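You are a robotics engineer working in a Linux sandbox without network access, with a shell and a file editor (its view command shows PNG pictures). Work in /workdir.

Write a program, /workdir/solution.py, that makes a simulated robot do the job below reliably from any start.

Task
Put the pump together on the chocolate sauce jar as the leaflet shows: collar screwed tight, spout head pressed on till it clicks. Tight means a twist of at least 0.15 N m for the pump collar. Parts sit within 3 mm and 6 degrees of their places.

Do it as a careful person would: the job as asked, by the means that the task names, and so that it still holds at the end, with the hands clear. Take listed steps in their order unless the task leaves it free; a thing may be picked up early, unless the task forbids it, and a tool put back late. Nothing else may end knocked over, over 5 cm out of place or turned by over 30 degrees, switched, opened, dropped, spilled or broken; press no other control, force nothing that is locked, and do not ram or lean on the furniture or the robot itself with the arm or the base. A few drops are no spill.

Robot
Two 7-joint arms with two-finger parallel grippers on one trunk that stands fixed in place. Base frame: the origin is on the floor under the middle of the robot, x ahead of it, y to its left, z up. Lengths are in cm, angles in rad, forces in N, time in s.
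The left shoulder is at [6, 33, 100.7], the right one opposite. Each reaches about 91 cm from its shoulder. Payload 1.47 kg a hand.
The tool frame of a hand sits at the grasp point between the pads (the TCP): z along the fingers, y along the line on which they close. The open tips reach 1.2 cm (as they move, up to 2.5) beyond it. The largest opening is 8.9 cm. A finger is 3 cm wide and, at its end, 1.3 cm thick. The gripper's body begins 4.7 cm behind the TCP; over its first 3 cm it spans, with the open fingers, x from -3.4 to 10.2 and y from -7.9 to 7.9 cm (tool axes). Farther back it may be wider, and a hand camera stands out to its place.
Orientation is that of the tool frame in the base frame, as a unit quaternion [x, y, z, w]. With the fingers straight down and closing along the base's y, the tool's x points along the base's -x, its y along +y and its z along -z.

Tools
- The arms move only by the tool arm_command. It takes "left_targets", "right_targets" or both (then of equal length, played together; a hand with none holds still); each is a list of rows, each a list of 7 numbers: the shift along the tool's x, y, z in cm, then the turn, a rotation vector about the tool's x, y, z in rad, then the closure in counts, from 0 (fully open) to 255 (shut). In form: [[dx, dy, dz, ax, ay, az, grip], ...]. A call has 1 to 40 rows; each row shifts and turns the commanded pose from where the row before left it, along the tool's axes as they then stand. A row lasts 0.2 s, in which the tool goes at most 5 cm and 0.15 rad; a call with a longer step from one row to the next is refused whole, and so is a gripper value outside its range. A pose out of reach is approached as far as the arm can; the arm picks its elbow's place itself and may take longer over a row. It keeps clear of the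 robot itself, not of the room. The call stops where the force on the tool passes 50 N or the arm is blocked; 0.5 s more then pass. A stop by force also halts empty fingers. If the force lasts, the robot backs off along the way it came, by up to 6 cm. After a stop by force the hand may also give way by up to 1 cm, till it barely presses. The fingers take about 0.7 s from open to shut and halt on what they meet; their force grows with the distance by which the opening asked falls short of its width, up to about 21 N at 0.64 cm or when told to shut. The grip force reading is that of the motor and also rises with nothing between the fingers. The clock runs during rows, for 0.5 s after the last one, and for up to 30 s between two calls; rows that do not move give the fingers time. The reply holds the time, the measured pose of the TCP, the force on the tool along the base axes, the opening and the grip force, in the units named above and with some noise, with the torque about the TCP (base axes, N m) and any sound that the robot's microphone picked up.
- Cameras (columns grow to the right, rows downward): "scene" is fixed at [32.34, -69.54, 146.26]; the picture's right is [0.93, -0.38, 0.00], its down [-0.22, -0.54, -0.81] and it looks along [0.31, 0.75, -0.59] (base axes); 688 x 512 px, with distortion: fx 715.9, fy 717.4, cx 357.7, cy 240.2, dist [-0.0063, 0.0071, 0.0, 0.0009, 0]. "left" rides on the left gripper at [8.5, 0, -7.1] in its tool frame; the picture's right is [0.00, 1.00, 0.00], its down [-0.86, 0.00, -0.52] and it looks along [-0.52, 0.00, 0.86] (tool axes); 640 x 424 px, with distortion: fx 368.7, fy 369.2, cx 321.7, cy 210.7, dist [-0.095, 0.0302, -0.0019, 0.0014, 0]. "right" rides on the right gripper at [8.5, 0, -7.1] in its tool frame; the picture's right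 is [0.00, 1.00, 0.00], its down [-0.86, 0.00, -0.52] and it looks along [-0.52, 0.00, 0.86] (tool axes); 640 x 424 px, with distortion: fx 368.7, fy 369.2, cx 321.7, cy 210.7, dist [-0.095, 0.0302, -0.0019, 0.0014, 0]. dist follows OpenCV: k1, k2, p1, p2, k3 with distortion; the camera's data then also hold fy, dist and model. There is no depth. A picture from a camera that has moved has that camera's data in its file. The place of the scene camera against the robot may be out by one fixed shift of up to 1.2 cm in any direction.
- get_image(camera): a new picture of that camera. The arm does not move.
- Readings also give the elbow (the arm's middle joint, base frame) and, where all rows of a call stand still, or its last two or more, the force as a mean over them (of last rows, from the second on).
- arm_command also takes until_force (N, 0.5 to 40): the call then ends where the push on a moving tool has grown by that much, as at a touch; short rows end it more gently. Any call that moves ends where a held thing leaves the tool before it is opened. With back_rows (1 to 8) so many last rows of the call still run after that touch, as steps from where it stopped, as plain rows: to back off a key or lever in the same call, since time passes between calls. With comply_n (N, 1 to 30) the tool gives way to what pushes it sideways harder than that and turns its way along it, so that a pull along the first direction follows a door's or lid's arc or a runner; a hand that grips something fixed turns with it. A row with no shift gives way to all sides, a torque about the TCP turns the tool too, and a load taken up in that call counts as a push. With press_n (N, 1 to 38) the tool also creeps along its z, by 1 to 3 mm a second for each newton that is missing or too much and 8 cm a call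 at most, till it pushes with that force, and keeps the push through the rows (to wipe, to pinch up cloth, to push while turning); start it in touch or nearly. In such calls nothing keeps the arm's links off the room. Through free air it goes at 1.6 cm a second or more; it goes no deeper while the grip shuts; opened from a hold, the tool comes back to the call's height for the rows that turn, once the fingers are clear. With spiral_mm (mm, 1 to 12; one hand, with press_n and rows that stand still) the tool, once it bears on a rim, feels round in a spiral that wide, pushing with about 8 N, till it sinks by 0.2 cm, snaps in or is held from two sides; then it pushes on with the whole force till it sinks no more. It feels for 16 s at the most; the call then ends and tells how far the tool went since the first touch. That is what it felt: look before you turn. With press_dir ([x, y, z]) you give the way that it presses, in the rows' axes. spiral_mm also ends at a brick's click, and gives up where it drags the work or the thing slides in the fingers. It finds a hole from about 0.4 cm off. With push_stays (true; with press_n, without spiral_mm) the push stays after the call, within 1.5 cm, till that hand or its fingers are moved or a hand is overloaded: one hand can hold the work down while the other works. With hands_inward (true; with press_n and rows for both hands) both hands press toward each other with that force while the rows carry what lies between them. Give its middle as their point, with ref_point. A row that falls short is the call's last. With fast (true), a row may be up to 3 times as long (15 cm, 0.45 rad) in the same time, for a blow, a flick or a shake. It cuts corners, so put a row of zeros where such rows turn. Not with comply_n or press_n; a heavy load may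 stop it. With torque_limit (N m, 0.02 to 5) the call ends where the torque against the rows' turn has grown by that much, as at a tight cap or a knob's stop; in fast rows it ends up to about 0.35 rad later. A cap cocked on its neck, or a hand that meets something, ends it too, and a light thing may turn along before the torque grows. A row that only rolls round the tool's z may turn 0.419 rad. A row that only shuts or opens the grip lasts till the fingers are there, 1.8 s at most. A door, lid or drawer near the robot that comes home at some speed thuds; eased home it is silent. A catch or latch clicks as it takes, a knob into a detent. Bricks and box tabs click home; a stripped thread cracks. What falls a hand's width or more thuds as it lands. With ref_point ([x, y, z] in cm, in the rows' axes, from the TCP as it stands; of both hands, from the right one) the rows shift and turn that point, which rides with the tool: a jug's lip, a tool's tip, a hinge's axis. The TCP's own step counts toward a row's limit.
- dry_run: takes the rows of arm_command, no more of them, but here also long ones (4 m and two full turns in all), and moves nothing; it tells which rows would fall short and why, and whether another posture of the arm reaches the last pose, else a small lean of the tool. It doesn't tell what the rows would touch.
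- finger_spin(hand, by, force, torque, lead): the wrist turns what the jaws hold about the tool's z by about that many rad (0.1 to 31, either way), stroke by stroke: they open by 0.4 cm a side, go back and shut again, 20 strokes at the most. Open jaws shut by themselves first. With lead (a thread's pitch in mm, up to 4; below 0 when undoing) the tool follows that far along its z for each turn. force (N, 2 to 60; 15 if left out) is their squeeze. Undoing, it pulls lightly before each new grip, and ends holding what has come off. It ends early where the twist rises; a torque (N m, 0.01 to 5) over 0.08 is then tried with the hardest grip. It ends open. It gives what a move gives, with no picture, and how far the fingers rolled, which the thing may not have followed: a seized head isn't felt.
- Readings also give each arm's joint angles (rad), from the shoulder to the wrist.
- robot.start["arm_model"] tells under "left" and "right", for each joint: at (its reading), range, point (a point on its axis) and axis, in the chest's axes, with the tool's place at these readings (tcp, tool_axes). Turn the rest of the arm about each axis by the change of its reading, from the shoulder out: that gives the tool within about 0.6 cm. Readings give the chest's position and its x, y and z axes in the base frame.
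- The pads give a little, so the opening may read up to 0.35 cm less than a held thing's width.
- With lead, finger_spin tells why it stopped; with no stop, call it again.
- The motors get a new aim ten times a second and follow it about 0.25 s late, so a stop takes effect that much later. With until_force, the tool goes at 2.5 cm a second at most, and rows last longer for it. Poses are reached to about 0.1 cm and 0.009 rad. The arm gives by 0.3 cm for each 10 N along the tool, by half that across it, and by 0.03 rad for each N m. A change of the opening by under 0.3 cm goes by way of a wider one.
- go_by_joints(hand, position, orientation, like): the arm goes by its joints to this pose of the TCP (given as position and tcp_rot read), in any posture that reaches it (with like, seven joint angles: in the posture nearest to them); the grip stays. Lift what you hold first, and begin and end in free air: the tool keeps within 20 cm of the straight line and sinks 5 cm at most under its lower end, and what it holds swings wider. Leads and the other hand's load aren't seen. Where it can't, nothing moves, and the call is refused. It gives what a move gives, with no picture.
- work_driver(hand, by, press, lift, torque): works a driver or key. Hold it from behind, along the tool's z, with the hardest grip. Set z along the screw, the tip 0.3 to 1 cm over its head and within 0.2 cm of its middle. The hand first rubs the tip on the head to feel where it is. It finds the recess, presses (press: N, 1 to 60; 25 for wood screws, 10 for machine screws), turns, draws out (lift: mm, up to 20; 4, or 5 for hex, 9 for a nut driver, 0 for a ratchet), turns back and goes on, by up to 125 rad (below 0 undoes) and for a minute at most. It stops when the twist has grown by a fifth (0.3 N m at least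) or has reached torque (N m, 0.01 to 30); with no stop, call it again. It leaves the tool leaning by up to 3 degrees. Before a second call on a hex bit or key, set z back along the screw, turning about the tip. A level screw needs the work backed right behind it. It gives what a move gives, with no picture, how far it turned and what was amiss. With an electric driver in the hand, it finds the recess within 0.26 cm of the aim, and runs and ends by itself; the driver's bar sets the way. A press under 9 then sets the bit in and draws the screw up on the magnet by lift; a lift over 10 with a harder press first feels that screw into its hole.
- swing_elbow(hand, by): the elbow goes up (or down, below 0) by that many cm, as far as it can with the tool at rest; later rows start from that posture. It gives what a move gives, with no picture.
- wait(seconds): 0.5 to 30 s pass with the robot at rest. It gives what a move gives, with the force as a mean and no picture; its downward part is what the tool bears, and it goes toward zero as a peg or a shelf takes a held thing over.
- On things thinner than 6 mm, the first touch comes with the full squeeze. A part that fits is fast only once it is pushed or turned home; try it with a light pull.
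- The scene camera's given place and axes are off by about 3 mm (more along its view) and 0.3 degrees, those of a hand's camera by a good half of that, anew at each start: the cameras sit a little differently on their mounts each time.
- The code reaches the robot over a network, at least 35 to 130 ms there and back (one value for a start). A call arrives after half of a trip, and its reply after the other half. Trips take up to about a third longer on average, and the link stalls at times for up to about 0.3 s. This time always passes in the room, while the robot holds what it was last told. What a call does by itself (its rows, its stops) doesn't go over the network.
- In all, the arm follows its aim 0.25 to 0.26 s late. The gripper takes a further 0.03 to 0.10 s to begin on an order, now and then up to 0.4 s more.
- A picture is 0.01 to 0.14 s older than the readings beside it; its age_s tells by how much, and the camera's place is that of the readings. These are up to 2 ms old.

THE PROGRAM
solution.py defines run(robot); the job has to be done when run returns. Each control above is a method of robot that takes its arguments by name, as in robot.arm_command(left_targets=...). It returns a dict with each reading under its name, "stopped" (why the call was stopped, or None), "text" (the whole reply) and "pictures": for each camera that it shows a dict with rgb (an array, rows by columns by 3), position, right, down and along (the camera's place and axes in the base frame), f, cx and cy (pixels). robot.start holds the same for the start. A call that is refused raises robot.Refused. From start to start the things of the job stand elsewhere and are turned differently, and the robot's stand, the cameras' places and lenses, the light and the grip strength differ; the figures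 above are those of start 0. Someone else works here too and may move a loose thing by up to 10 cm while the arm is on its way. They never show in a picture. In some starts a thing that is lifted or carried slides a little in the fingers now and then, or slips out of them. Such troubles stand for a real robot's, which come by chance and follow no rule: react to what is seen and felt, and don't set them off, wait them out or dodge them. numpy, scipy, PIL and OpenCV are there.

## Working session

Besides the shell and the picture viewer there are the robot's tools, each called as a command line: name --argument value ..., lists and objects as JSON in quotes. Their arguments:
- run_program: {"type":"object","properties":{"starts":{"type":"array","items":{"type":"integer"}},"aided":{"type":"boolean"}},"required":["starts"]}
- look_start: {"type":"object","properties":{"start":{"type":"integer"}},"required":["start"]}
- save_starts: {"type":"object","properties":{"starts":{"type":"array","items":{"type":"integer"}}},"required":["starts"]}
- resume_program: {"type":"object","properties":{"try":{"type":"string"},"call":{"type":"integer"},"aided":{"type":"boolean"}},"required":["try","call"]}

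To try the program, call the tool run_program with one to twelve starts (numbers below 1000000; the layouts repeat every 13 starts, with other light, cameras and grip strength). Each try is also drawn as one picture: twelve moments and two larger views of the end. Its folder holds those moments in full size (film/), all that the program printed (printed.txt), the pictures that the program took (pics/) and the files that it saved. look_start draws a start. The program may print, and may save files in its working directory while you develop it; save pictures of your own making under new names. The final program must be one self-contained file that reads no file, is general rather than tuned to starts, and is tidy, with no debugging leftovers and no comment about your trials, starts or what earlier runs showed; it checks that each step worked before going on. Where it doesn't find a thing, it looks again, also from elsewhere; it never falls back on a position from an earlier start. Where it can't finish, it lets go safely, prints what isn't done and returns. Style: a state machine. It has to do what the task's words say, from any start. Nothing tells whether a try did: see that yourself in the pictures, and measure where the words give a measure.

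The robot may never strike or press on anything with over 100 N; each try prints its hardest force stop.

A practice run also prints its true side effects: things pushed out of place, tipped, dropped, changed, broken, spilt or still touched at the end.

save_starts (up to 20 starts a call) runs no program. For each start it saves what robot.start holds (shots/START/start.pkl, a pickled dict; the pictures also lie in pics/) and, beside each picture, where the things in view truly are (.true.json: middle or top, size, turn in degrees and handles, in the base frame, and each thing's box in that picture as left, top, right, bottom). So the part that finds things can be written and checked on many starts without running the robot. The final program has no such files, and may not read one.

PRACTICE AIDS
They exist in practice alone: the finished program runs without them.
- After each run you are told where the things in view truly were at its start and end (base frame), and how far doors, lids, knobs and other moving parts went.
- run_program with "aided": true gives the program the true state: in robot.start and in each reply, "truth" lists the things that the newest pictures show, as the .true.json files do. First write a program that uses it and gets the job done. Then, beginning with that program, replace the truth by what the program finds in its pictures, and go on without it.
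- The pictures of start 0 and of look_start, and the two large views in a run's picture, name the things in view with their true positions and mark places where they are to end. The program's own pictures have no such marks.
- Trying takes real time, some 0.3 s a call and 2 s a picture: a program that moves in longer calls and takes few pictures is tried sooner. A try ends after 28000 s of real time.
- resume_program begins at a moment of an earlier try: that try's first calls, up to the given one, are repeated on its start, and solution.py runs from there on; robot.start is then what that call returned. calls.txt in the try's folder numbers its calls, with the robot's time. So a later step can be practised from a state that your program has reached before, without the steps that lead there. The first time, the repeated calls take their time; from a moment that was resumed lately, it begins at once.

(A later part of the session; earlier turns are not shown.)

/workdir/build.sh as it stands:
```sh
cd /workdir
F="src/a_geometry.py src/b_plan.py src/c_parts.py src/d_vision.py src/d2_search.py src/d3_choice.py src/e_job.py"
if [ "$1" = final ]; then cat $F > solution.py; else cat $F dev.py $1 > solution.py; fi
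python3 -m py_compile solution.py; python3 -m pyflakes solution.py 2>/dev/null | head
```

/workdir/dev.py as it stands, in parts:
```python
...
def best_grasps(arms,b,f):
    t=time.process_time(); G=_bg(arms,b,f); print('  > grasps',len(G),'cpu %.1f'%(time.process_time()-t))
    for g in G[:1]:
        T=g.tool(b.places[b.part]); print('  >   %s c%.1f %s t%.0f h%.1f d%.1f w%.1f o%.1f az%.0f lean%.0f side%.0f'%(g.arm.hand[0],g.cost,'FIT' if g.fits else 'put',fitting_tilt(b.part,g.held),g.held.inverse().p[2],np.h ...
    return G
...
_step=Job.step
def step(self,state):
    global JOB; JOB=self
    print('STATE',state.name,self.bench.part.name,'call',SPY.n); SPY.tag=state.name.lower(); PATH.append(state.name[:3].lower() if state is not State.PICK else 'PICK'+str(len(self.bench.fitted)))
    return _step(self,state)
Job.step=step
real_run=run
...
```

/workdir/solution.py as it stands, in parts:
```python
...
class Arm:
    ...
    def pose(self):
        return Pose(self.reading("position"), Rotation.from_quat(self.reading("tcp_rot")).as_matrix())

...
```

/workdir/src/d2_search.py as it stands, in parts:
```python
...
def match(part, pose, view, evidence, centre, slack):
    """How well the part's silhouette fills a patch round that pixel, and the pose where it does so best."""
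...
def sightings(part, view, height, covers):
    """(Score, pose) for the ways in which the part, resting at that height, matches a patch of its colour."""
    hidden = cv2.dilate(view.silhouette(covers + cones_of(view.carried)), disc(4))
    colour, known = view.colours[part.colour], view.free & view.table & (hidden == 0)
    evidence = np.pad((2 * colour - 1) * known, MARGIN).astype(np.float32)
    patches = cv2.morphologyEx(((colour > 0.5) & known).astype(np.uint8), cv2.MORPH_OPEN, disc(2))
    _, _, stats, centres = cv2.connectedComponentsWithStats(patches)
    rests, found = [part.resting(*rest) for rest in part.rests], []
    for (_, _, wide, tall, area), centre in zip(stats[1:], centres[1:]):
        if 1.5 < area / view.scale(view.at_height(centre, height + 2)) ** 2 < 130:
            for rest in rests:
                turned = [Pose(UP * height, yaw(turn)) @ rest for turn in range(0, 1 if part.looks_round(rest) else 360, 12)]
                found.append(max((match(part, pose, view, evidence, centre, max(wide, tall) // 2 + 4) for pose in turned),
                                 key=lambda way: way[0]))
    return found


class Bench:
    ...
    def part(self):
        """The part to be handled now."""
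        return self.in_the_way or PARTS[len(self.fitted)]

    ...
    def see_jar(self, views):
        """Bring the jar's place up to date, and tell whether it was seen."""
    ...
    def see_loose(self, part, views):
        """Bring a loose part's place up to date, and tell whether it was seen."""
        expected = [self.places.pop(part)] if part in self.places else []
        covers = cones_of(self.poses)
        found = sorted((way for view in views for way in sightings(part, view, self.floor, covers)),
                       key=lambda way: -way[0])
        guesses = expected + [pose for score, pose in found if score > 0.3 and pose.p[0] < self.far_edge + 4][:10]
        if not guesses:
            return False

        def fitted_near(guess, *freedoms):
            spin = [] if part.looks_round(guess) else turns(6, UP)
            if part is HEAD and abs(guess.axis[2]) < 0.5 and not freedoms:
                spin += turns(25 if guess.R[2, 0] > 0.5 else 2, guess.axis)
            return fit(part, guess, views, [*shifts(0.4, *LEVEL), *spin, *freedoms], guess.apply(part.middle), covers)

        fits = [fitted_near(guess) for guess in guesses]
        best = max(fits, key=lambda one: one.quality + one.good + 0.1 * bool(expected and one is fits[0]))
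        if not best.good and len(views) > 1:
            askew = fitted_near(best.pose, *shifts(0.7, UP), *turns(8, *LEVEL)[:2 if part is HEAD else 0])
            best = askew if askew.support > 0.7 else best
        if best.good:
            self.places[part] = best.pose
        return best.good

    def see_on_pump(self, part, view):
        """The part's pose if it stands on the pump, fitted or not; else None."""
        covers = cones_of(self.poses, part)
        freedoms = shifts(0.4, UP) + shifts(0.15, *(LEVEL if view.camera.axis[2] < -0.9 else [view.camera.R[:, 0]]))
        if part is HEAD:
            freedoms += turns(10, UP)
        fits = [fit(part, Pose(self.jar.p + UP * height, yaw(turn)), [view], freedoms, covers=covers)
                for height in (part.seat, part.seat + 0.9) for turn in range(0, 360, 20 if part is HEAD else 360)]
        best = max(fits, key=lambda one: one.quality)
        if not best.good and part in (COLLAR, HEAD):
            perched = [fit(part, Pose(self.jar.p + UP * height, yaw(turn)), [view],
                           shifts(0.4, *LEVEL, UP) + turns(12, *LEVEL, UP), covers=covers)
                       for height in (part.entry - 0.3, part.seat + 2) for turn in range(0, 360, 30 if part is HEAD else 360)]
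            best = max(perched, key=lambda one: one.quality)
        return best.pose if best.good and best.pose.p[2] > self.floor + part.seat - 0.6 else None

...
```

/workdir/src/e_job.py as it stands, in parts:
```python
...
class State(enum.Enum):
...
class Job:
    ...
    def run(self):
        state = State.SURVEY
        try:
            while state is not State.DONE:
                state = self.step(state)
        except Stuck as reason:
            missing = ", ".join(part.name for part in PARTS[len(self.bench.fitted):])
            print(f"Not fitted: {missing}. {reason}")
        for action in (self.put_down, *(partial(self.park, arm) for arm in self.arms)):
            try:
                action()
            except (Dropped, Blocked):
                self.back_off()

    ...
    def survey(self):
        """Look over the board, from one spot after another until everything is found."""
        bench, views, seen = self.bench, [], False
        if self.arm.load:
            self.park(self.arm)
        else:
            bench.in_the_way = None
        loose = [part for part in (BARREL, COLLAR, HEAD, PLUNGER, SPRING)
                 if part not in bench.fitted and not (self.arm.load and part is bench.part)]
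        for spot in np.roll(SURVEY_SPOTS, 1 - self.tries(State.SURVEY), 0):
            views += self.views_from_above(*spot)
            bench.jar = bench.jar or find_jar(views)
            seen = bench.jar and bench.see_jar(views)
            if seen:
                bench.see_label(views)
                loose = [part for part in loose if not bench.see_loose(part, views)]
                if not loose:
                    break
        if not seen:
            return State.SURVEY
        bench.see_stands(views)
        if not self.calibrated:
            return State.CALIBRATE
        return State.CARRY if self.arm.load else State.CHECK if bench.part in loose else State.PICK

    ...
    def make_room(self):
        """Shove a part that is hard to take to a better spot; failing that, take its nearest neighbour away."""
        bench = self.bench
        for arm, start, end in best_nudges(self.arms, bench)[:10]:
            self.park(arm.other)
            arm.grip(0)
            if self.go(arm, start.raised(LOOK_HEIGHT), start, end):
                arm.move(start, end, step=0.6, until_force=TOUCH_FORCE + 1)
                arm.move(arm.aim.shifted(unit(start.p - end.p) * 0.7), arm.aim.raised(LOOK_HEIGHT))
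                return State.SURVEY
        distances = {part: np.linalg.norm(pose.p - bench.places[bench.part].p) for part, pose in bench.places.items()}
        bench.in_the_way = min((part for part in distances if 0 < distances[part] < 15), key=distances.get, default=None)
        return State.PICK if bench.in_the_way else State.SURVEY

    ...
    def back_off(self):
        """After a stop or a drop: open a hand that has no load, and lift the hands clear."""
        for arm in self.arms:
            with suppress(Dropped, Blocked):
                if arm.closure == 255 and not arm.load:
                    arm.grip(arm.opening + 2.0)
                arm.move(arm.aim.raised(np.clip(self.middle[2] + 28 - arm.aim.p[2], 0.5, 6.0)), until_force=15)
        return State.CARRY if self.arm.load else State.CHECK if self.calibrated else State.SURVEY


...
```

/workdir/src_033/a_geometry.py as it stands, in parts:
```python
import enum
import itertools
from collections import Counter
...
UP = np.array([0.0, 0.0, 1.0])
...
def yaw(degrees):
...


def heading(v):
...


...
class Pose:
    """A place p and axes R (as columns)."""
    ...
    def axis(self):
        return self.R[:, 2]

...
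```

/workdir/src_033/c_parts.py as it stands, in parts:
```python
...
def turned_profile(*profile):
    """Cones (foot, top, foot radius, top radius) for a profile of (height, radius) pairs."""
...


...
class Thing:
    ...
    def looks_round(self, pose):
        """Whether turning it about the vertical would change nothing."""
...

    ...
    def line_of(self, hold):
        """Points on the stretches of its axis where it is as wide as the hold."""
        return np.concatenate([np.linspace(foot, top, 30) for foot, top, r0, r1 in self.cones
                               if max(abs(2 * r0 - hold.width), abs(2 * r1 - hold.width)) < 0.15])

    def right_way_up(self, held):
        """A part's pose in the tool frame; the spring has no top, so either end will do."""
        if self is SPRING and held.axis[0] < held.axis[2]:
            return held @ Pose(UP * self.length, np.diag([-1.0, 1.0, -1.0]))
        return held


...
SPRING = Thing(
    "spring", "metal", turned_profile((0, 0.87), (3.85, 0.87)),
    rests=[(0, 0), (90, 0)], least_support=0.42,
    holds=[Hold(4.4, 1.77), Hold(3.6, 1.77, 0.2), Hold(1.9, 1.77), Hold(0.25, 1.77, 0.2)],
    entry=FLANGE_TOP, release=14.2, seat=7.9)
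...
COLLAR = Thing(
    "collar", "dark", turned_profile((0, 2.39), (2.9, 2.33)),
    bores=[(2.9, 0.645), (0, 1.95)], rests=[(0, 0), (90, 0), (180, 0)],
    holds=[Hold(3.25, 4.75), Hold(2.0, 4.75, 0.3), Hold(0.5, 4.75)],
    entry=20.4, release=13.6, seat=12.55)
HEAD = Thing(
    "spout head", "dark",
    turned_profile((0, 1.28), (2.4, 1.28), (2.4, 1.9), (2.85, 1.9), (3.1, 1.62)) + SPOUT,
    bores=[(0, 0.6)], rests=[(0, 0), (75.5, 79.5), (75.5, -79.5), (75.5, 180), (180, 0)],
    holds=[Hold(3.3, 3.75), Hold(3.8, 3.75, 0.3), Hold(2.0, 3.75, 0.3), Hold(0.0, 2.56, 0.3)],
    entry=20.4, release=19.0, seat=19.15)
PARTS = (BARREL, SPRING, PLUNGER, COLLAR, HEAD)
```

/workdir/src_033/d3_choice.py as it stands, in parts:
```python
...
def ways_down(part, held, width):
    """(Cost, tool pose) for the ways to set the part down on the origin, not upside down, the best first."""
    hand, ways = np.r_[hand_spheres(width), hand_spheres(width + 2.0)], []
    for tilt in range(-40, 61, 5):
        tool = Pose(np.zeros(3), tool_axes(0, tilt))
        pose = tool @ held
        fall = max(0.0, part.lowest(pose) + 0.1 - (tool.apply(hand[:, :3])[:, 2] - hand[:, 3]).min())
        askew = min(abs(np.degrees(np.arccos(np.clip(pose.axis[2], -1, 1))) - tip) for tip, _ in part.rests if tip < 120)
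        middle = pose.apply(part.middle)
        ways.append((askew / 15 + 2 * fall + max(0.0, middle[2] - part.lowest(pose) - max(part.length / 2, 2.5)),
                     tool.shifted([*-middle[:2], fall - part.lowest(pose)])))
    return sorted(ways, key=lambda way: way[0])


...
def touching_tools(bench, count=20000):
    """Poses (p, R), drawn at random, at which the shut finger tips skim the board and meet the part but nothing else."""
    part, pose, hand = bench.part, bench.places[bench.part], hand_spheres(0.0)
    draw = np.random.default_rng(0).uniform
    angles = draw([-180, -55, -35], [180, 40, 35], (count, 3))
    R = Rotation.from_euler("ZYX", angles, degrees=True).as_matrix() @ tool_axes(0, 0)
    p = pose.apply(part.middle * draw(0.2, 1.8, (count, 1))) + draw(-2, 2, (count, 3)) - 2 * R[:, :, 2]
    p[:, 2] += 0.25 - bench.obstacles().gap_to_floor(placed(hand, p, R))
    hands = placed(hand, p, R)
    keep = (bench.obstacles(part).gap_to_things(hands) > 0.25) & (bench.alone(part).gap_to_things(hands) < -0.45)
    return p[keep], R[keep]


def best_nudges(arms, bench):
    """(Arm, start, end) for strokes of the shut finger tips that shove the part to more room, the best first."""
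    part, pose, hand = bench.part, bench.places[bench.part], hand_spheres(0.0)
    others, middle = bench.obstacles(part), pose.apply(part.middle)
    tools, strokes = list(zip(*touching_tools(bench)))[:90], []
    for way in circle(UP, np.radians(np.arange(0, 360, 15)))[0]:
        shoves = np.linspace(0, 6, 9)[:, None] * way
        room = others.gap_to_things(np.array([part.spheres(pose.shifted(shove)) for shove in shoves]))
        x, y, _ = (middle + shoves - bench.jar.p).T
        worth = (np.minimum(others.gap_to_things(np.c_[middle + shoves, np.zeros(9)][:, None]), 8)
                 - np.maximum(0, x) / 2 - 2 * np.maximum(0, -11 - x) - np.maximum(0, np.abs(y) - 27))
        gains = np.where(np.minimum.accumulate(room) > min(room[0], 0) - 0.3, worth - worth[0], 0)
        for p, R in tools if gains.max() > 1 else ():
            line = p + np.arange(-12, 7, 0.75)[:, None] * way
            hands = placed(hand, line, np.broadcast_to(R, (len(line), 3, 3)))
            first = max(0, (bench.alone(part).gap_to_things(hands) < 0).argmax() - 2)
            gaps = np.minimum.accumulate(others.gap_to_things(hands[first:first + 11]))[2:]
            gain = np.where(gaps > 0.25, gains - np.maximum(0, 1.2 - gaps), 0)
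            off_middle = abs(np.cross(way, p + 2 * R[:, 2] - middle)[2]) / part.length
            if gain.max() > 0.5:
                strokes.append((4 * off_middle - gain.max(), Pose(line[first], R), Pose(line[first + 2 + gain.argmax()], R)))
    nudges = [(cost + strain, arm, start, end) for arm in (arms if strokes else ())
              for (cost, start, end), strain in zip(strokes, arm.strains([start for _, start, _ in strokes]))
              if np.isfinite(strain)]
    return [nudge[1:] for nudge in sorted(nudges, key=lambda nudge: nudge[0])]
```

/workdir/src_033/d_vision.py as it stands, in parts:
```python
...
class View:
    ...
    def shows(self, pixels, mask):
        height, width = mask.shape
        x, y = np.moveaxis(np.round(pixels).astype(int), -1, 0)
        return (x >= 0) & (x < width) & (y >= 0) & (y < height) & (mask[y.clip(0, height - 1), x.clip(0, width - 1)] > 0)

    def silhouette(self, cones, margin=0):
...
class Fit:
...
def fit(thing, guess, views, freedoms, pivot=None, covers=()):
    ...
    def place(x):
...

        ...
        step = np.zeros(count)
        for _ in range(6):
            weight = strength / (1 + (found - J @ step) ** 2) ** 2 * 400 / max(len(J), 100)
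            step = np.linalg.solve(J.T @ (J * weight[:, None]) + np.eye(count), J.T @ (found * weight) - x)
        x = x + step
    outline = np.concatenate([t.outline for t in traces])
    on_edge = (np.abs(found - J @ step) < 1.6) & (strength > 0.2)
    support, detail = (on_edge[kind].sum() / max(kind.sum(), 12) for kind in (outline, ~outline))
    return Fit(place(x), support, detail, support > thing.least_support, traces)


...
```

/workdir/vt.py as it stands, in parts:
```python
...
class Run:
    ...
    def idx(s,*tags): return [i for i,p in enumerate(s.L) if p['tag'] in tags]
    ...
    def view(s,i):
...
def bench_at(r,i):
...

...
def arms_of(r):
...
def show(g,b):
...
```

```bash
cd /workdir && python3 - <<'E'
import re
def sub(f,a,b):
    p='src/'+f; s=open(p).read(); assert s.count(a)==1,(f,a,s.count(a)); open(p,'w').write(s.replace(a,b))
sub('a_geometry.py','import enum\n','''"""Put the pump together on the chocolate sauce jar.

The parts go on in the leaflet's order: barrel, spring, plunger, collar, spout head. The hand
cameras find each thing by fitting its shape to the edges in their pictures. A state machine
(Job) takes each part, lines it up over the jar, sets it in by feel and looks whether it sits;
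it screws the collar tight, presses the head on and turns the spout to the middle of the label.
A part that has moved, slid or fallen is looked for and taken anew.
"""

import enum
''')
sub('c_parts.py','turned_profile((0, 2.39), (2.9, 2.33))','turned_profile((0, 2.38), (2.9, 2.3))')
sub('c_parts.py','''    def right_way_up(self, held):
        """A part's pose in the tool frame; the spring has no top, so either end will do."""
        if self is SPRING and held.axis[0] < held.axis[2]:
            return held @ Pose(UP * self.length, np.diag([-1.0, 1.0, -1.0]))
        return held
''','''    def end_for_end(self, pose):
        return pose @ Pose(UP * self.length, np.diag([-1.0, 1.0, -1.0]))

    def right_way_up(self, held):
        """A part's pose in the tool frame; the spring has no top, so either end will do."""
        return self.end_for_end(held) if self is SPRING and held.axis[0] < held.axis[2] else held
''')
sub('d_vision.py','''        return (x >= 0) & (x < width) & (y >= 0) & (y < height) & (mask[y.clip(0, height - 1), x.clip(0, width - 1)] > 0)
''','''        inside = (x >= 0) & (x < width) & (y >= 0) & (y < height)
        return inside & (mask[y.clip(0, height - 1), x.clip(0, width - 1)] > 0)
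''')
sub('d_vision.py','''    return Fit(place(x), support, detail, support > thing.least_support, traces)
''','''    return Fit(place(x), support, detail, support + max(0, detail - 0.7) / 2 > thing.least_support, traces)
''')
sub('d2_search.py','''                turned = [Pose(UP * height, yaw(turn)) @ rest for turn in range(0, 1 if part.looks_round(rest) else 360, 12)]
                found.append(max((match(part, pose, view, evidence, centre, max(wide, tall) // 2 + 4) for pose in turned),
                                 key=lambda way: way[0]))
''','''                ways = [match(part, Pose(UP * height, yaw(turn)) @ rest, view, evidence, centre, slack)
                        for turn in range(0, 1 if part.looks_round(rest) else 360, 12)]
                found.append(max(ways, key=lambda way: way[0]))
''')
sub('d2_search.py','''** 2 < 130:
''','''** 2 < 130:
            slack = max(wide, tall) // 2 + 4
''')
sub('d2_search.py','''        if not guesses:
            return False

''','''        if not guesses:
            return False
        if part is COLLAR:  # on its side, only the bore tells which end is which
            guesses += [part.end_for_end(guess) for guess in guesses if not part.looks_round(guess)]

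''')
sub('d2_search.py','''                       for height in (part.entry - 0.3, part.seat + 2) for turn in range(0, 360, 30 if part is HEAD else 360)]
''','''                       for height in (part.entry - 0.3, part.seat + 2)
                       for turn in range(0, 360, 30 if part is HEAD else 360)]
''')
sub('d3_choice.py','''        askew = min(abs(np.degrees(np.arccos(np.clip(pose.axis[2], -1, 1))) - tip) for tip, _ in part.rests if tip < 120)
''','''        lean = np.degrees(np.arccos(np.clip(pose.axis[2], -1, 1)))
        askew = min(abs(lean - tip) for tip, _ in part.rests if tip < 120)
''')
sub('d3_choice.py','''    """Poses (p, R), drawn at random, at which the shut finger tips skim the board and meet the part but nothing else."""
''','''    """A sample of poses (p, R) at which the shut finger tips skim the board and meet the part but nothing else."""
''')
sub('d3_choice.py','''                strokes.append((4 * off_middle - gain.max(), Pose(line[first], R), Pose(line[first + 2 + gain.argmax()], R)))
''','''                last = first + 2 + gain.argmax()
                strokes.append((4 * off_middle - gain.max(), Pose(line[first], R), Pose(line[last], R)))
''')
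sub('e_job.py','''        bench.in_the_way = min((part for part in distances if 0 < distances[part] < 15), key=distances.get, default=None)
''','''        neighbours = [part for part in distances if 0 < distances[part] < 15]
        bench.in_the_way = min(neighbours, key=distances.get, default=None)
''')
sub('e_job.py','''        return State.CARRY if self.arm.load else State.CHECK if self.calibrated else State.SURVEY
''','''        if self.arm.load:
            return State.CARRY
        return State.CHECK if self.calibrated and not self.bench.in_the_way else State.SURVEY
''')
E
bash build.sh final && python3 - <<'E'
import ast,re
s=open('/workdir/solution.py').read(); t=ast.parse(s)
names=set()
for n in ast.walk(t):
    if isinstance(n,(ast.FunctionDef,ast.ClassDef)): names.add(n.name)
    if isinstance(n,ast.Name) and isinstance(n.ctx,ast.Store): names.add(n.id)
    if isinstance(n,ast.Attribute) and isinstance(n.ctx,ast.Store): names.add(n.attr)
    if isinstance(n,ast.alias): names.add(n.asname or n.name)
print([n for n in sorted(names) if len(re.findall(r'\b'+n+r'\b',s))<2])
print([i+1 for i,l in enumerate(s.split('\n')) if len(l)>120], len(s.split('\n')))
E
ls start0/pics; grep -n "^# ----" -B3 solution.py | grep -v "^[0-9]*.# " | head -70
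```

```text
['__matmul__', 'align', 'insert', 'make_room', 'pick', 'survey']
[] 1800
000_left.json
000_left.png
000_right.json
000_right.png
000_scene.json
000_scene.png
19-from scipy.optimize import least_squares
20-from scipy.spatial.transform import Rotation
21-
--
118-    return steps[1:]
119-
120-
--
507-        return self.pose.is_near(poses[0], 2, 6)
508-
509-
--
638-PARTS = (BARREL, SPRING, PLUNGER, COLLAR, HEAD)
639-
640-
--
930-
931-
932-
--
1165-        return tool.inverse() @ before.towards(best.pose, slide ** 2 / (slide ** 2 + 0.2 ** 2)) if best.good else None
1166-
1167-
--
1337-    return [nudge[1:] for nudge in sorted(nudges, key=lambda nudge: nudge[0])]
1338-
1339-
```

```bash
cd /workdir && python3 - <<'E'
p='src/d_vision.py'; s=open(p).read().rstrip('\n')+'\n'; open(p,'w').write(s)
E
bash build.sh final && python3 -c "
s=open('/workdir/solution.py').read(); print(s.count('\n\n\n\n'), 'truth' in s, 'open(' in s, s.count('print('))" && cp -r src src_034 && cp solution.py sol_034.py
```

```text
0 False False 1
```

run_program --starts '[37,38,39,40,41,42,43,44,45,46,47,48]'

```text
start 37: the program crashed; ended at 422 s after 295 calls; force stops 0; side effects: none; picture: runs/034_start37/film.png
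truly, at the start (base frame, cm): pump barrel middle [57.4, -3.8, 76.3], turned -180.0 degrees; pump spring middle [67.2, 25.9, 76.8], turned -35.0 degrees; pump plunger middle [62.5, 10.0, 79.0], turned -90.0 degrees; pump collar middle [73.3, -19.0, 76.2], turned -118.0 degrees; spout head middle [56.2, -21.4, 76.3], turned 51.0 degrees; chocolate sauce jar middle [69.5, -4.0, 81.7], turned -90.0 degrees
truly, at the end (base frame, cm): pump barrel middle [69.5, -4.0, 83.6], turned 54.0 degrees; pump plunger middle [69.5, -4.0, 90.9], turned -120.0 degrees; pump collar middle [73.3, -19.0, 76.2], turned -118.0 degrees; spout head middle [56.2, -21.4, 76.3], turned 51.0 degrees; chocolate sauce jar middle [69.5, -4.0, 81.7], turned -90.0 degrees; sauce pump board middle [73.5, -4.0, 76.1], turned -90.0 degrees
Traceback (most recent call last):
  File "solution.py", line 1797, in run
    Job(robot).run()
    ~~~~~~~~~~~~~~^^
  File "solution.py", line 1394, in run
    state = self.step(state)
  File "solution.py", line 1409, in step
    return getattr(self, state.name.lower())()
           ~~~~~~~~~~~~~~~~~~~~~~~~~~~~~~~~~^^
  File "solution.py", line 1518, in pick
    expected, grasps = bench.places[part], best_grasps(self.arms, bench, self.failures)
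                                           ~~~~~~~~~~~^^^^^^^^^^^^^^^^^^^^^^^^^^^^^^^^^
  File "solution.py", line 1279, in best_grasps
    options = clear_grasps(bench)
  File "solution.py", line 1259, in clear_grasps
    x, _, z = np.einsum("nmi,nij->jnm", pose.apply(part.line_of(hold)) - p[:, None], R)
                                                   ~~~~~~~~~~~~^^^^^^
  File "solution.py", line 575, in line_of
    return np.concatenate([np.linspace(foot, top, 30) for foot, top, r0, r1 in self.cones
           ~~~~~~~~~~~~~~^^^^^^^^^^^^^^^^^^^^^^^^^^^^^^^^^^^^^^^^^^^^^^^^^^^^^^^^^^^^^^^^
ValueError: need at least one array to concatenate

start 38: the program crashed; ended at 291 s after 196 calls; force stops 0; side effects: none; picture: runs/034_start38/film.png
truly, at the start (base frame, cm): pump barrel middle [61.6, 3.3, 76.2], turned -80.0 degrees; pump spring middle [64.5, -4.6, 76.8], turned -178.0 degrees; pump plunger middle [67.5, 10.0, 79.0], turned -90.0 degrees; pump collar middle [71.1, -15.1, 76.2], turned -109.0 degrees; spout head middle [75.0, -25.8, 76.3], turned 105.0 degrees; chocolate sauce jar middle [74.5, -4.0, 81.7], turned -90.0 degrees
truly, at the end (base frame, cm): pump barrel middle [74.5, -3.9, 83.6], turned 78.0 degrees; pump plunger middle [74.5, -3.9, 90.9], turned -117.0 degrees; pump collar middle [71.1, -15.1, 76.2], turned -109.0 degrees; spout head middle [75.0, -25.7, 76.3], turned 104.0 degrees; chocolate sauce jar middle [74.5, -4.0, 81.7], turned -90.0 degrees; sauce pump board middle [78.5, -4.0, 76.1], turned -90.0 degrees
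Traceback (most recent call last):
  File "solution.py", line 1797, in run
    Job(robot).run()
    ~~~~~~~~~~~~~~^^
  File "solution.py", line 1394, in run
    state = self.step(state)
  File "solution.py", line 1409, in step
    return getattr(self, state.name.lower())()
           ~~~~~~~~~~~~~~~~~~~~~~~~~~~~~~~~~^^
  File "solution.py", line 1518, in pick
    expected, grasps = bench.places[part], best_grasps(self.arms, bench, self.failures)
                                           ~~~~~~~~~~~^^^^^^^^^^^^^^^^^^^^^^^^^^^^^^^^^
  File "solution.py", line 1279, in best_grasps
    options = clear_grasps(bench)
  File "solution.py", line 1259, in clear_grasps
    x, _, z = np.einsum("nmi,nij->jnm", pose.apply(part.line_of(hold)) - p[:, None], R)
                                                   ~~~~~~~~~~~~^^^^^^
  File "solution.py", line 575, in line_of
    return np.concatenate([np.linspace(foot, top, 30) for foot, top, r0, r1 in self.cones
           ~~~~~~~~~~~~~~^^^^^^^^^^^^^^^^^^^^^^^^^^^^^^^^^^^^^^^^^^^^^^^^^^^^^^^^^^^^^^^^
ValueError: need at least one array to concatenate

start 39: the program crashed; ended at 311 s after 203 calls; force stops 0; side effects: none; picture: runs/034_start39/film.png
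truly, at the start (base frame, cm): pump barrel middle [67.7, -9.6, 76.3], turned 143.0 degrees; pump spring middle [55.9, 9.7, 76.8], turned -17.0 degrees; pump plunger middle [62.5, 20.0, 79.0], turned -90.0 degrees; pump collar middle [73.6, -24.6, 76.2], turned -16.0 degrees; spout head middle [56.0, 3.3, 76.3], turned -75.0 degrees
truly, at the end (base frame, cm): pump barrel middle [69.5, 6.0, 83.6], turned 107.0 degrees; pump plunger middle [69.4, 6.0, 90.9], turned -113.0 degrees; pump collar middle [73.6, -24.6, 76.2], turned -16.0 degrees; spout head middle [56.0, 3.3, 76.3], turned -75.0 degrees; chocolate sauce jar middle [69.5, 6.0, 81.7], turned -90.0 degrees; sauce pump board middle [73.5, 6.0, 76.1], turned -90.0 degrees
Traceback (most recent call last):
  File "solution.py", line 1797, in run
    Job(robot).run()
    ~~~~~~~~~~~~~~^^
  File "solution.py", line 1394, in run
    state = self.step(state)
  File "solution.py", line 1409, in step
    return getattr(self, state.name.lower())()
           ~~~~~~~~~~~~~~~~~~~~~~~~~~~~~~~~~^^
  File "solution.py", line 1518, in pick
    expected, grasps = bench.places[part], best_grasps(self.arms, bench, self.failures)
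                                           ~~~~~~~~~~~^^^^^^^^^^^^^^^^^^^^^^^^^^^^^^^^^
  File "solution.py", line 1279, in best_grasps
    options = clear_grasps(bench)
  File "solution.py", line 1259, in clear_grasps
    x, _, z = np.einsum("nmi,nij->jnm", pose.apply(part.line_of(hold)) - p[:, None], R)
                                                   ~~~~~~~~~~~~^^^^^^
  File "solution.py", line 575, in line_of
    return np.concatenate([np.linspace(foot, top, 30) for foot, top, r0, r1 in self.cones
           ~~~~~~~~~~~~~~^^^^^^^^^^^^^^^^^^^^^^^^^^^^^^^^^^^^^^^^^^^^^^^^^^^^^^^^^^^^^^^^
ValueError: need at least one array to concatenate

start 40: the program crashed; ended at 288 s after 190 calls; force stops 0; side effects: none; picture: runs/034_start40/film.png
truly, at the start (base frame, cm): pump barrel middle [69.2, 30.6, 76.3], turned -115.0 degrees; pump spring middle [68.4, 19.3, 76.8], turned -32.0 degrees; pump plunger middle [67.5, 15.0, 79.0], turned -90.0 degrees; pump collar middle [61.6, 12.2, 76.2], turned -50.0 degrees; spout head middle [65.7, -25.6, 76.3], turned -11.0 degrees
truly, at the end (base frame, cm): pump barrel middle [74.4, 1.0, 83.6], turned 55.0 degrees; pump plunger middle [74.4, 1.0, 90.9], turned -127.0 degrees; pump collar middle [61.6, 12.2, 76.2], turned -49.0 degrees; spout head middle [65.7, -25.6, 76.3], turned -11.0 degrees; chocolate sauce jar middle [74.5, 1.0, 81.7], turned -90.0 degrees; sauce pump board middle [78.5, 1.0, 76.1], turned -90.0 degrees
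Traceback (most recent call last):
  File "solution.py", line 1797, in run
    Job(robot).run()
    ~~~~~~~~~~~~~~^^
  File "solution.py", line 1394, in run
    state = self.step(state)
  File "solution.py", line 1409, in step
    return getattr(self, state.name.lower())()
           ~~~~~~~~~~~~~~~~~~~~~~~~~~~~~~~~~^^
  File "solution.py", line 1518, in pick
    expected, grasps = bench.places[part], best_grasps(self.arms, bench, self.failures)
                                           ~~~~~~~~~~~^^^^^^^^^^^^^^^^^^^^^^^^^^^^^^^^^
  File "solution.py", line 1279, in best_grasps
    options = clear_grasps(bench)
  File "solution.py", line 1259, in clear_grasps
    x, _, z = np.einsum("nmi,nij->jnm", pose.apply(part.line_of(hold)) - p[:, None], R)
                                                   ~~~~~~~~~~~~^^^^^^
  File "solution.py", line 575, in line_of
    return np.concatenate([np.linspace(foot, top, 30) for foot, top, r0, r1 in self.cones
           ~~~~~~~~~~~~~~^^^^^^^^^^^^^^^^^^^^^^^^^^^^^^^^^^^^^^^^^^^^^^^^^^^^^^^^^^^^^^^^
ValueError: need at least one array to concatenate

start 41: the program crashed; ended at 277 s after 172 calls; force stops 0; side effects: none; picture: runs/034_start41/film.png
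truly, at the start (base frame, cm): pump barrel middle [62.0, 26.6, 76.3], turned -122.0 degrees; pump spring middle [61.0, 19.5, 76.8], turned 99.0 degrees; pump plunger middle [67.5, 20.0, 79.0], turned -90.0 degrees; pump collar middle [71.9, -19.2, 76.2], turned -12.0 degrees; spout head middle [62.1, 5.5, 76.3], turned 110.0 degrees
truly, at the end (base frame, cm): pump barrel middle [74.5, 6.0, 83.6], turned 61.0 degrees; pump plunger middle [74.5, 6.0, 90.9], turned -112.0 degrees; pump collar middle [71.9, -19.2, 76.2], turned -12.0 degrees; spout head middle [62.1, 5.5, 76.3], turned 110.0 degrees; chocolate sauce jar middle [74.5, 6.0, 81.7], turned -90.0 degrees; sauce pump board middle [78.5, 6.0, 76.1], turned -90.0 degrees
Traceback (most recent call last):
  File "solution.py", line 1797, in run
    Job(robot).run()
    ~~~~~~~~~~~~~~^^
  File "solution.py", line 1394, in run
    state = self.step(state)
  File "solution.py", line 1409, in step
    return getattr(self, state.name.lower())()
           ~~~~~~~~~~~~~~~~~~~~~~~~~~~~~~~~~^^
  File "solution.py", line 1518, in pick
    expected, grasps = bench.places[part], best_grasps(self.arms, bench, self.failures)
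                                           ~~~~~~~~~~~^^^^^^^^^^^^^^^^^^^^^^^^^^^^^^^^^
  File "solution.py", line 1279, in best_grasps
    options = clear_grasps(bench)
  File "solution.py", line 1259, in clear_grasps
    x, _, z = np.einsum("nmi,nij->jnm", pose.apply(part.line_of(hold)) - p[:, None], R)
                                                   ~~~~~~~~~~~~^^^^^^
  File "solution.py", line 575, in line_of
    return np.concatenate([np.linspace(foot, top, 30) for foot, top, r0, r1 in self.cones
           ~~~~~~~~~~~~~~^^^^^^^^^^^^^^^^^^^^^^^^^^^^^^^^^^^^^^^^^^^^^^^^^^^^^^^^^^^^^^^^
ValueError: need at least one array to concatenate

start 42: the program crashed; ended at 257 s after 173 calls; force stops 0; side effects: none; picture: runs/034_start42/film.png
truly, at the start (base frame, cm): pump barrel middle [67.8, 27.6, 76.3], turned 44.0 degrees; pump spring middle [55.1, 10.4, 76.8], turned 111.0 degrees; pump plunger middle [62.5, 15.0, 79.0], turned -90.0 degrees; pump collar middle [56.9, -2.2, 76.2], turned 125.0 degrees; spout head middle [63.0, -25.1, 76.3], turned -132.0 degrees; chocolate sauce jar middle [69.5, 1.0, 81.7], turned -90.0 degrees
truly, at the end (base frame, cm): pump barrel middle [69.5, 1.0, 83.6], turned 63.0 degrees; pump plunger middle [69.5, 1.0, 90.9], turned -117.0 degrees; pump collar middle [56.9, -2.2, 76.2], turned 125.0 degrees; spout head middle [63.0, -25.1, 76.3], turned -132.0 degrees; chocolate sauce jar middle [69.5, 1.0, 81.7], turned -90.0 degrees; sauce pump board middle [73.5, 1.0, 76.1], turned -90.0 degrees
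Traceback (most recent call last):
  File "solution.py", line 1797, in run
    Job(robot).run()
    ~~~~~~~~~~~~~~^^
  File "solution.py", line 1394, in run
    state = self.step(state)
  File "solution.py", line 1409, in step
    return getattr(self, state.name.lower())()
           ~~~~~~~~~~~~~~~~~~~~~~~~~~~~~~~~~^^
  File "solution.py", line 1518, in pick
    expected, grasps = bench.places[part], best_grasps(self.arms, bench, self.failures)
                                           ~~~~~~~~~~~^^^^^^^^^^^^^^^^^^^^^^^^^^^^^^^^^
  File "solution.py", line 1279, in best_grasps
    options = clear_grasps(bench)
  File "solution.py", line 1259, in clear_grasps
    x, _, z = np.einsum("nmi,nij->jnm", pose.apply(part.line_of(hold)) - p[:, None], R)
                                                   ~~~~~~~~~~~~^^^^^^
  File "solution.py", line 575, in line_of
    return np.concatenate([np.linspace(foot, top, 30) for foot, top, r0, r1 in self.cones
           ~~~~~~~~~~~~~~^^^^^^^^^^^^^^^^^^^^^^^^^^^^^^^^^^^^^^^^^^^^^^^^^^^^^^^^^^^^^^^^
ValueError: need at least one array to concatenate

start 43: the program crashed; ended at 300 s after 213 calls; force stops 0; side effects: none; picture: runs/034_start43/film.png
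truly, at the start (base frame, cm): pump barrel middle [57.0, -4.8, 76.3], turned -168.0 degrees; pump spring middle [74.1, 10.5, 76.8], turned 99.0 degrees; pump plunger middle [62.5, 15.0, 79.0], turned -90.0 degrees; pump collar middle [68.7, -18.8, 76.2], turned 135.0 degrees; spout head middle [71.7, -30.8, 76.3], turned -92.0 degrees; chocolate sauce jar middle [69.5, 1.0, 81.7], turned -90.0 degrees
truly, at the end (base frame, cm): pump barrel middle [69.4, 1.0, 83.7], turned 123.0 degrees; pump plunger middle [69.3, 1.0, 91.0], turned -118.0 degrees; pump collar middle [68.7, -18.8, 76.2], turned 135.0 degrees; spout head middle [71.7, -30.8, 76.3], turned -92.0 degrees; chocolate sauce jar middle [69.5, 1.0, 81.7], turned -90.0 degrees; sauce pump board middle [73.5, 1.0, 76.1], turned -90.0 degrees
Traceback (most recent call last):
  File "solution.py", line 1797, in run
    Job(robot).run()
    ~~~~~~~~~~~~~~^^
  File "solution.py", line 1394, in run
    state = self.step(state)
  File "solution.py", line 1409, in step
    return getattr(self, state.name.lower())()
           ~~~~~~~~~~~~~~~~~~~~~~~~~~~~~~~~~^^
  File "solution.py", line 1518, in pick
    expected, grasps = bench.places[part], best_grasps(self.arms, bench, self.failures)
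                                           ~~~~~~~~~~~^^^^^^^^^^^^^^^^^^^^^^^^^^^^^^^^^
  File "solution.py", line 1279, in best_grasps
    options = clear_grasps(bench)
  File "solution.py", line 1259, in clear_grasps
    x, _, z = np.einsum("nmi,nij->jnm", pose.apply(part.line_of(hold)) - p[:, None], R)
                                                   ~~~~~~~~~~~~^^^^^^
  File "solution.py", line 575, in line_of
    return np.concatenate([np.linspace(foot, top, 30) for foot, top, r0, r1 in self.cones
           ~~~~~~~~~~~~~~^^^^^^^^^^^^^^^^^^^^^^^^^^^^^^^^^^^^^^^^^^^^^^^^^^^^^^^^^^^^^^^^
ValueError: need at least one array to concatenate

start 44: the program crashed; ended at 402 s after 266 calls; force stops 0; side effects: none; picture: runs/034_start44/film.png
truly, at the start (base frame, cm): pump barrel middle [57.0, -8.5, 76.2], turned -75.0 degrees; pump spring middle [59.0, 26.9, 76.8], turned -86.0 degrees; pump plunger middle [62.5, 10.0, 79.0], turned -90.0 degrees; pump collar middle [66.7, -25.4, 76.2], turned -136.0 degrees; spout head middle [55.8, -23.2, 76.3], turned -177.0 degrees
truly, at the end (base frame, cm): pump barrel middle [69.5, -3.9, 83.6], turned 148.0 degrees; pump plunger middle [69.6, -4.0, 90.9], turned -120.0 degrees; pump collar middle [66.7, -25.4, 76.2], turned -136.0 degrees; spout head middle [55.8, -23.2, 76.3], turned -177.0 degrees; chocolate sauce jar middle [69.5, -4.0, 81.7], turned -90.0 degrees; sauce pump board middle [73.5, -4.0, 76.1], turned -90.0 degrees
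Traceback (most recent call last):
  File "solution.py", line 1797, in run
    Job(robot).run()
    ~~~~~~~~~~~~~~^^
  File "solution.py", line 1394, in run
    state = self.step(state)
  File "solution.py", line 1409, in step
    return getattr(self, state.name.lower())()
           ~~~~~~~~~~~~~~~~~~~~~~~~~~~~~~~~~^^
  File "solution.py", line 1518, in pick
    expected, grasps = bench.places[part], best_grasps(self.arms, bench, self.failures)
                                           ~~~~~~~~~~~^^^^^^^^^^^^^^^^^^^^^^^^^^^^^^^^^
  File "solution.py", line 1279, in best_grasps
    options = clear_grasps(bench)
  File "solution.py", line 1259, in clear_grasps
    x, _, z = np.einsum("nmi,nij->jnm", pose.apply(part.line_of(hold)) - p[:, None], R)
                                                   ~~~~~~~~~~~~^^^^^^
  File "solution.py", line 575, in line_of
    return np.concatenate([np.linspace(foot, top, 30) for foot, top, r0, r1 in self.cones
           ~~~~~~~~~~~~~~^^^^^^^^^^^^^^^^^^^^^^^^^^^^^^^^^^^^^^^^^^^^^^^^^^^^^^^^^^^^^^^^
ValueError: need at least one array to concatenate

start 45: the program crashed; ended at 265 s after 182 calls; force stops 0; side effects: none; picture: runs/034_start45/film.png
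truly, at the start (base frame, cm): pump barrel middle [63.3, 46.8, 76.3], turned -58.0 degrees; pump spring middle [74.8, 36.9, 76.8], turned -3.0 degrees; pump plunger middle [62.5, 30.0, 79.0], turned -90.0 degrees; pump collar middle [77.8, 1.4, 76.2], turned 52.0 degrees; spout head middle [69.8, -7.9, 76.3], turned 90.0 degrees
truly, at the end (base frame, cm): pump barrel middle [69.5, 15.9, 83.6], turned 64.0 degrees; pump plunger middle [69.5, 15.9, 90.9], turned -106.0 degrees; pump collar middle [77.8, 1.4, 76.2], turned 52.0 degrees; spout head middle [69.8, -7.9, 76.3], turned 90.0 degrees; chocolate sauce jar middle [69.5, 16.0, 81.7], turned -90.0 degrees; sauce pump board middle [73.5, 16.0, 76.1], turned -90.0 degrees
Traceback (most recent call last):
  File "solution.py", line 1797, in run
    Job(robot).run()
    ~~~~~~~~~~~~~~^^
  File "solution.py", line 1394, in run
    state = self.step(state)
  File "solution.py", line 1409, in step
    return getattr(self, state.name.lower())()
           ~~~~~~~~~~~~~~~~~~~~~~~~~~~~~~~~~^^
  File "solution.py", line 1518, in pick
    expected, grasps = bench.places[part], best_grasps(self.arms, bench, self.failures)
                                           ~~~~~~~~~~~^^^^^^^^^^^^^^^^^^^^^^^^^^^^^^^^^
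  File "solution.py", line 1279, in best_grasps
    options = clear_grasps(bench)
  File "solution.py", line 1259, in clear_grasps
    x, _, z = np.einsum("nmi,nij->jnm", pose.apply(part.line_of(hold)) - p[:, None], R)
                                                   ~~~~~~~~~~~~^^^^^^
  File "solution.py", line 575, in line_of
    return np.concatenate([np.linspace(foot, top, 30) for foot, top, r0, r1 in self.cones
           ~~~~~~~~~~~~~~^^^^^^^^^^^^^^^^^^^^^^^^^^^^^^^^^^^^^^^^^^^^^^^^^^^^^^^^^^^^^^^^
ValueError: need at least one array to concatenate

start 46: the program crashed; ended at 314 s after 219 calls; force stops 0; side effects: none; picture: runs/034_start46/film.png
truly, at the start (base frame, cm): pump barrel middle [68.3, 34.4, 76.3], turned 148.0 degrees; pump spring middle [58.2, 18.8, 76.8], turned 135.0 degrees; pump plunger middle [62.5, 25.0, 79.0], turned -90.0 degrees; pump collar middle [81.3, -7.3, 76.2], turned -165.0 degrees; spout head middle [56.0, 8.8, 76.3], turned -92.0 degrees; chocolate sauce jar middle [69.5, 11.0, 81.7], turned -90.0 degrees
truly, at the end (base frame, cm): pump barrel middle [69.5, 11.0, 83.6], turned 89.0 degrees; pump plunger middle [69.5, 11.0, 90.9], turned -121.0 degrees; pump collar middle [81.3, -7.3, 76.2], turned -165.0 degrees; spout head middle [56.0, 8.8, 76.3], turned -92.0 degrees; chocolate sauce jar middle [69.5, 11.0, 81.7], turned -90.0 degrees; sauce pump board middle [73.5, 11.0, 76.1], turned -90.0 degrees
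Traceback (most recent call last):
  File "solution.py", line 1797, in run
    Job(robot).run()
    ~~~~~~~~~~~~~~^^
  File "solution.py", line 1394, in run
    state = self.step(state)
  File "solution.py", line 1409, in step
    return getattr(self, state.name.lower())()
           ~~~~~~~~~~~~~~~~~~~~~~~~~~~~~~~~~^^
  File "solution.py", line 1518, in pick
    expected, grasps = bench.places[part], best_grasps(self.arms, bench, self.failures)
                                           ~~~~~~~~~~~^^^^^^^^^^^^^^^^^^^^^^^^^^^^^^^^^
  File "solution.py", line 1279, in best_grasps
    options = clear_grasps(bench)
  File "solution.py", line 1259, in clear_grasps
    x, _, z = np.einsum("nmi,nij->jnm", pose.apply(part.line_of(hold)) - p[:, None], R)
                                                   ~~~~~~~~~~~~^^^^^^
  File "solution.py", line 575, in line_of
    return np.concatenate([np.linspace(foot, top, 30) for foot, top, r0, r1 in self.cones
           ~~~~~~~~~~~~~~^^^^^^^^^^^^^^^^^^^^^^^^^^^^^^^^^^^^^^^^^^^^^^^^^^^^^^^^^^^^^^^^
ValueError: need at least one array to concatenate

start 47: the program crashed; ended at 296 s after 203 calls; force stops 0; side effects: none; picture: runs/034_start47/film.png
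truly, at the start (base frame, cm): pump barrel middle [63.7, -1.2, 76.3], turned -151.0 degrees; pump spring middle [61.6, 15.1, 76.8], turned 160.0 degrees; pump plunger middle [67.5, 15.0, 79.0], turned -90.0 degrees; pump collar middle [73.0, -9.8, 76.2], turned 88.0 degrees; spout head middle [63.7, -12.3, 76.3], turned 102.0 degrees
truly, at the end (base frame, cm): pump barrel middle [74.5, 0.9, 83.6], turned 125.0 degrees; pump plunger middle [74.5, 0.9, 90.9], turned -117.0 degrees; pump collar middle [73.0, -9.8, 76.2], turned 88.0 degrees; spout head middle [63.7, -12.3, 76.3], turned 102.0 degrees; chocolate sauce jar middle [74.5, 1.0, 81.7], turned -90.0 degrees; sauce pump board middle [78.5, 1.0, 76.1], turned -90.0 degrees
Traceback (most recent call last):
  File "solution.py", line 1797, in run
    Job(robot).run()
    ~~~~~~~~~~~~~~^^
  File "solution.py", line 1394, in run
    state = self.step(state)
  File "solution.py", line 1409, in step
    return getattr(self, state.name.lower())()
           ~~~~~~~~~~~~~~~~~~~~~~~~~~~~~~~~~^^
  File "solution.py", line 1518, in pick
    expected, grasps = bench.places[part], best_grasps(self.arms, bench, self.failures)
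                                           ~~~~~~~~~~~^^^^^^^^^^^^^^^^^^^^^^^^^^^^^^^^^
  File "solution.py", line 1279, in best_grasps
    options = clear_grasps(bench)
  File "solution.py", line 1259, in clear_grasps
    x, _, z = np.einsum("nmi,nij->jnm", pose.apply(part.line_of(hold)) - p[:, None], R)
                                                   ~~~~~~~~~~~~^^^^^^
  File "solution.py", line 575, in line_of
    return np.concatenate([np.linspace(foot, top, 30) for foot, top, r0, r1 in self.cones
           ~~~~~~~~~~~~~~^^^^^^^^^^^^^^^^^^^^^^^^^^^^^^^^^^^^^^^^^^^^^^^^^^^^^^^^^^^^^^^^
ValueError: need at least one array to concatenate

start 48: the program crashed; ended at 279 s after 196 calls; force stops 0; side effects: none; picture: runs/034_start48/film.png
truly, at the start (base frame, cm): pump barrel middle [69.9, 27.0, 76.3], turned 122.0 degrees; pump spring middle [70.3, 7.5, 76.8], turned 18.0 degrees; pump plunger middle [62.5, 10.0, 79.0], turned -90.0 degrees; pump collar middle [55.1, -12.0, 76.2], turned 46.0 degrees; spout head middle [71.0, -19.3, 76.3], turned 175.0 degrees; chocolate sauce jar middle [69.5, -4.0, 81.7], turned -90.0 degrees
truly, at the end (base frame, cm): pump barrel middle [69.5, -3.9, 83.6], turned 64.0 degrees; pump plunger middle [69.6, -3.9, 90.9], turned -121.0 degrees; pump collar middle [55.1, -12.0, 76.2], turned 46.0 degrees; spout head middle [71.0, -19.3, 76.3], turned 175.0 degrees; chocolate sauce jar middle [69.5, -4.0, 81.7], turned -90.0 degrees; sauce pump board middle [73.5, -4.0, 76.1], turned -90.0 degrees
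Traceback (most recent call last):
  File "solution.py", line 1797, in run
    Job(robot).run()
    ~~~~~~~~~~~~~~^^
  File "solution.py", line 1394, in run
    state = self.step(state)
  File "solution.py", line 1409, in step
    return getattr(self, state.name.lower())()
           ~~~~~~~~~~~~~~~~~~~~~~~~~~~~~~~~~^^
  File "solution.py", line 1518, in pick
    expected, grasps = bench.places[part], best_grasps(self.arms, bench, self.failures)
                                           ~~~~~~~~~~~^^^^^^^^^^^^^^^^^^^^^^^^^^^^^^^^^
  File "solution.py", line 1279, in best_grasps
    options = clear_grasps(bench)
  File "solution.py", line 1259, in clear_grasps
    x, _, z = np.einsum("nmi,nij->jnm", pose.apply(part.line_of(hold)) - p[:, None], R)
                                                   ~~~~~~~~~~~~^^^^^^
  File "solution.py", line 575, in line_of
    return np.concatenate([np.linspace(foot, top, 30) for foot, top, r0, r1 in self.cones
           ~~~~~~~~~~~~~~^^^^^^^^^^^^^^^^^^^^^^^^^^^^^^^^^^^^^^^^^^^^^^^^^^^^^^^^^^^^^^^^
ValueError: need at least one array to concatenate
```

```bash
cd /workdir && python3 - <<'E'
def sub(f,a,b):
    p='src/'+f if '/' not in f else f; s=open(p).read(); assert s.count(a)==1,(f,a,s.count(a)); open(p,'w').write(s.replace(a,b))
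sub('c_parts.py','abs(2 * r1 - hold.width)) < 0.15])','abs(2 * r1 - hold.width)) < 0.25])')
sub('e_job.py','        except Stuck as reason:\n','        except Exception as reason:  # whatever ends the job, the hands still let go safely\n')
sub('./dev.py','''    return _step(self,state)
''','''    try: return _step(self,state)
    except Exception as e:
        if not isinstance(e,Stuck): print(traceback.format_exc()); print('CRASH')
        raise
''')
E
cat > smoke.py <<'E'
exec(open('/workdir/vt.py').read())
for p in PARTS: print(p.name,[len(p.line_of(h)) for h in p.holds])
r=Run('/workdir/runs/033_start26'); A=arms_of(r); done=set()
for i in r.idx('pick'):
    b=bench_at(r,i); t=time.time(); ok=b.see_loose(b.part,[r.view(i)])
    G=best_grasps(A,b,[]) if ok else []
    print(i,b.part.name,ok,ok and 'axis %s'%b.places[b.part].axis,G and show(G[0],b),'%.1fs'%(time.time()-t))
b=bench_at(r,32); b.places.pop(COLLAR,None); b.see_loose(COLLAR,[r.view(31),r.view(32)]); print(heading(b.places[COLLAR].axis),len(best_nudges(A,b)))
r=Run('/workdir/runs/033_start35'); v=r.view(37); b=bench_at(r,37); b.see_jar([v]); print(b.see_on_pump(COLLAR,v).p)
E
python3 smoke.py
```

```text
barrel [30, 30, 30, 30, 30]
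spring [30, 30, 30, 30]
plunger [60, 60, 60, 30]
collar [30, 30, 30]
spout head [30, 30, 30, 30]
8 barrel True axis [0.6  0.8  0.05] r c1.1 FIT t90 h9.5 d1.5 w2.8 o2.2 az53 lean10 side-10 2.2s
16 spring True axis [0. 0. 1.] l c0.2 FIT t45 h4.4 d0.0 w1.8 o2.2 az-70 lean45 side0 6.1s
21 plunger True axis [0. 0. 1.] l c0.0 FIT t45 h7.6 d0.0 w1.1 o2.2 az0 lean45 side0 4.8s
26 collar True axis [0. 0. 1.] r c0.0 FIT t45 h3.3 d0.0 w4.8 o2.2 az0 lean45 side0 4.2s
30 collar True axis [ 0.  0. -1.] r c3.7 put t150 h-0.2 d0.0 w4.8 o2.2 az210 lean30 side-0 4.5s
33 collar True axis [ 0.52  0.86 -0.  ] r c0.3 FIT t60 h3.3 d0.7 w4.8 o2.2 az59 lean30 side0 2.3s
45 collar True axis [ 0.  0. -1.] r c3.7 put t150 h-0.2 d0.0 w4.8 o2.2 az210 lean30 side-0 6.3s
48 collar True axis [0.51 0.86 0.  ] r c0.3 FIT t60 h3.2 d0.7 w4.8 o2.2 az60 lean30 side0 2.7s
59 spout head True axis [0. 0. 1.] l c0.2 FIT t45 h3.3 d0.0 w3.8 o2.2 az-5 lean45 side0 11.4s
59.607250080046455 0
[69.56 -4.04 87.3 ]
```

```bash
cd /workdir && bash build.sh final && rm -rf src_034 && cp -r src src_035 && cp solution.py sol_035.py
```

```text
(no output)
```

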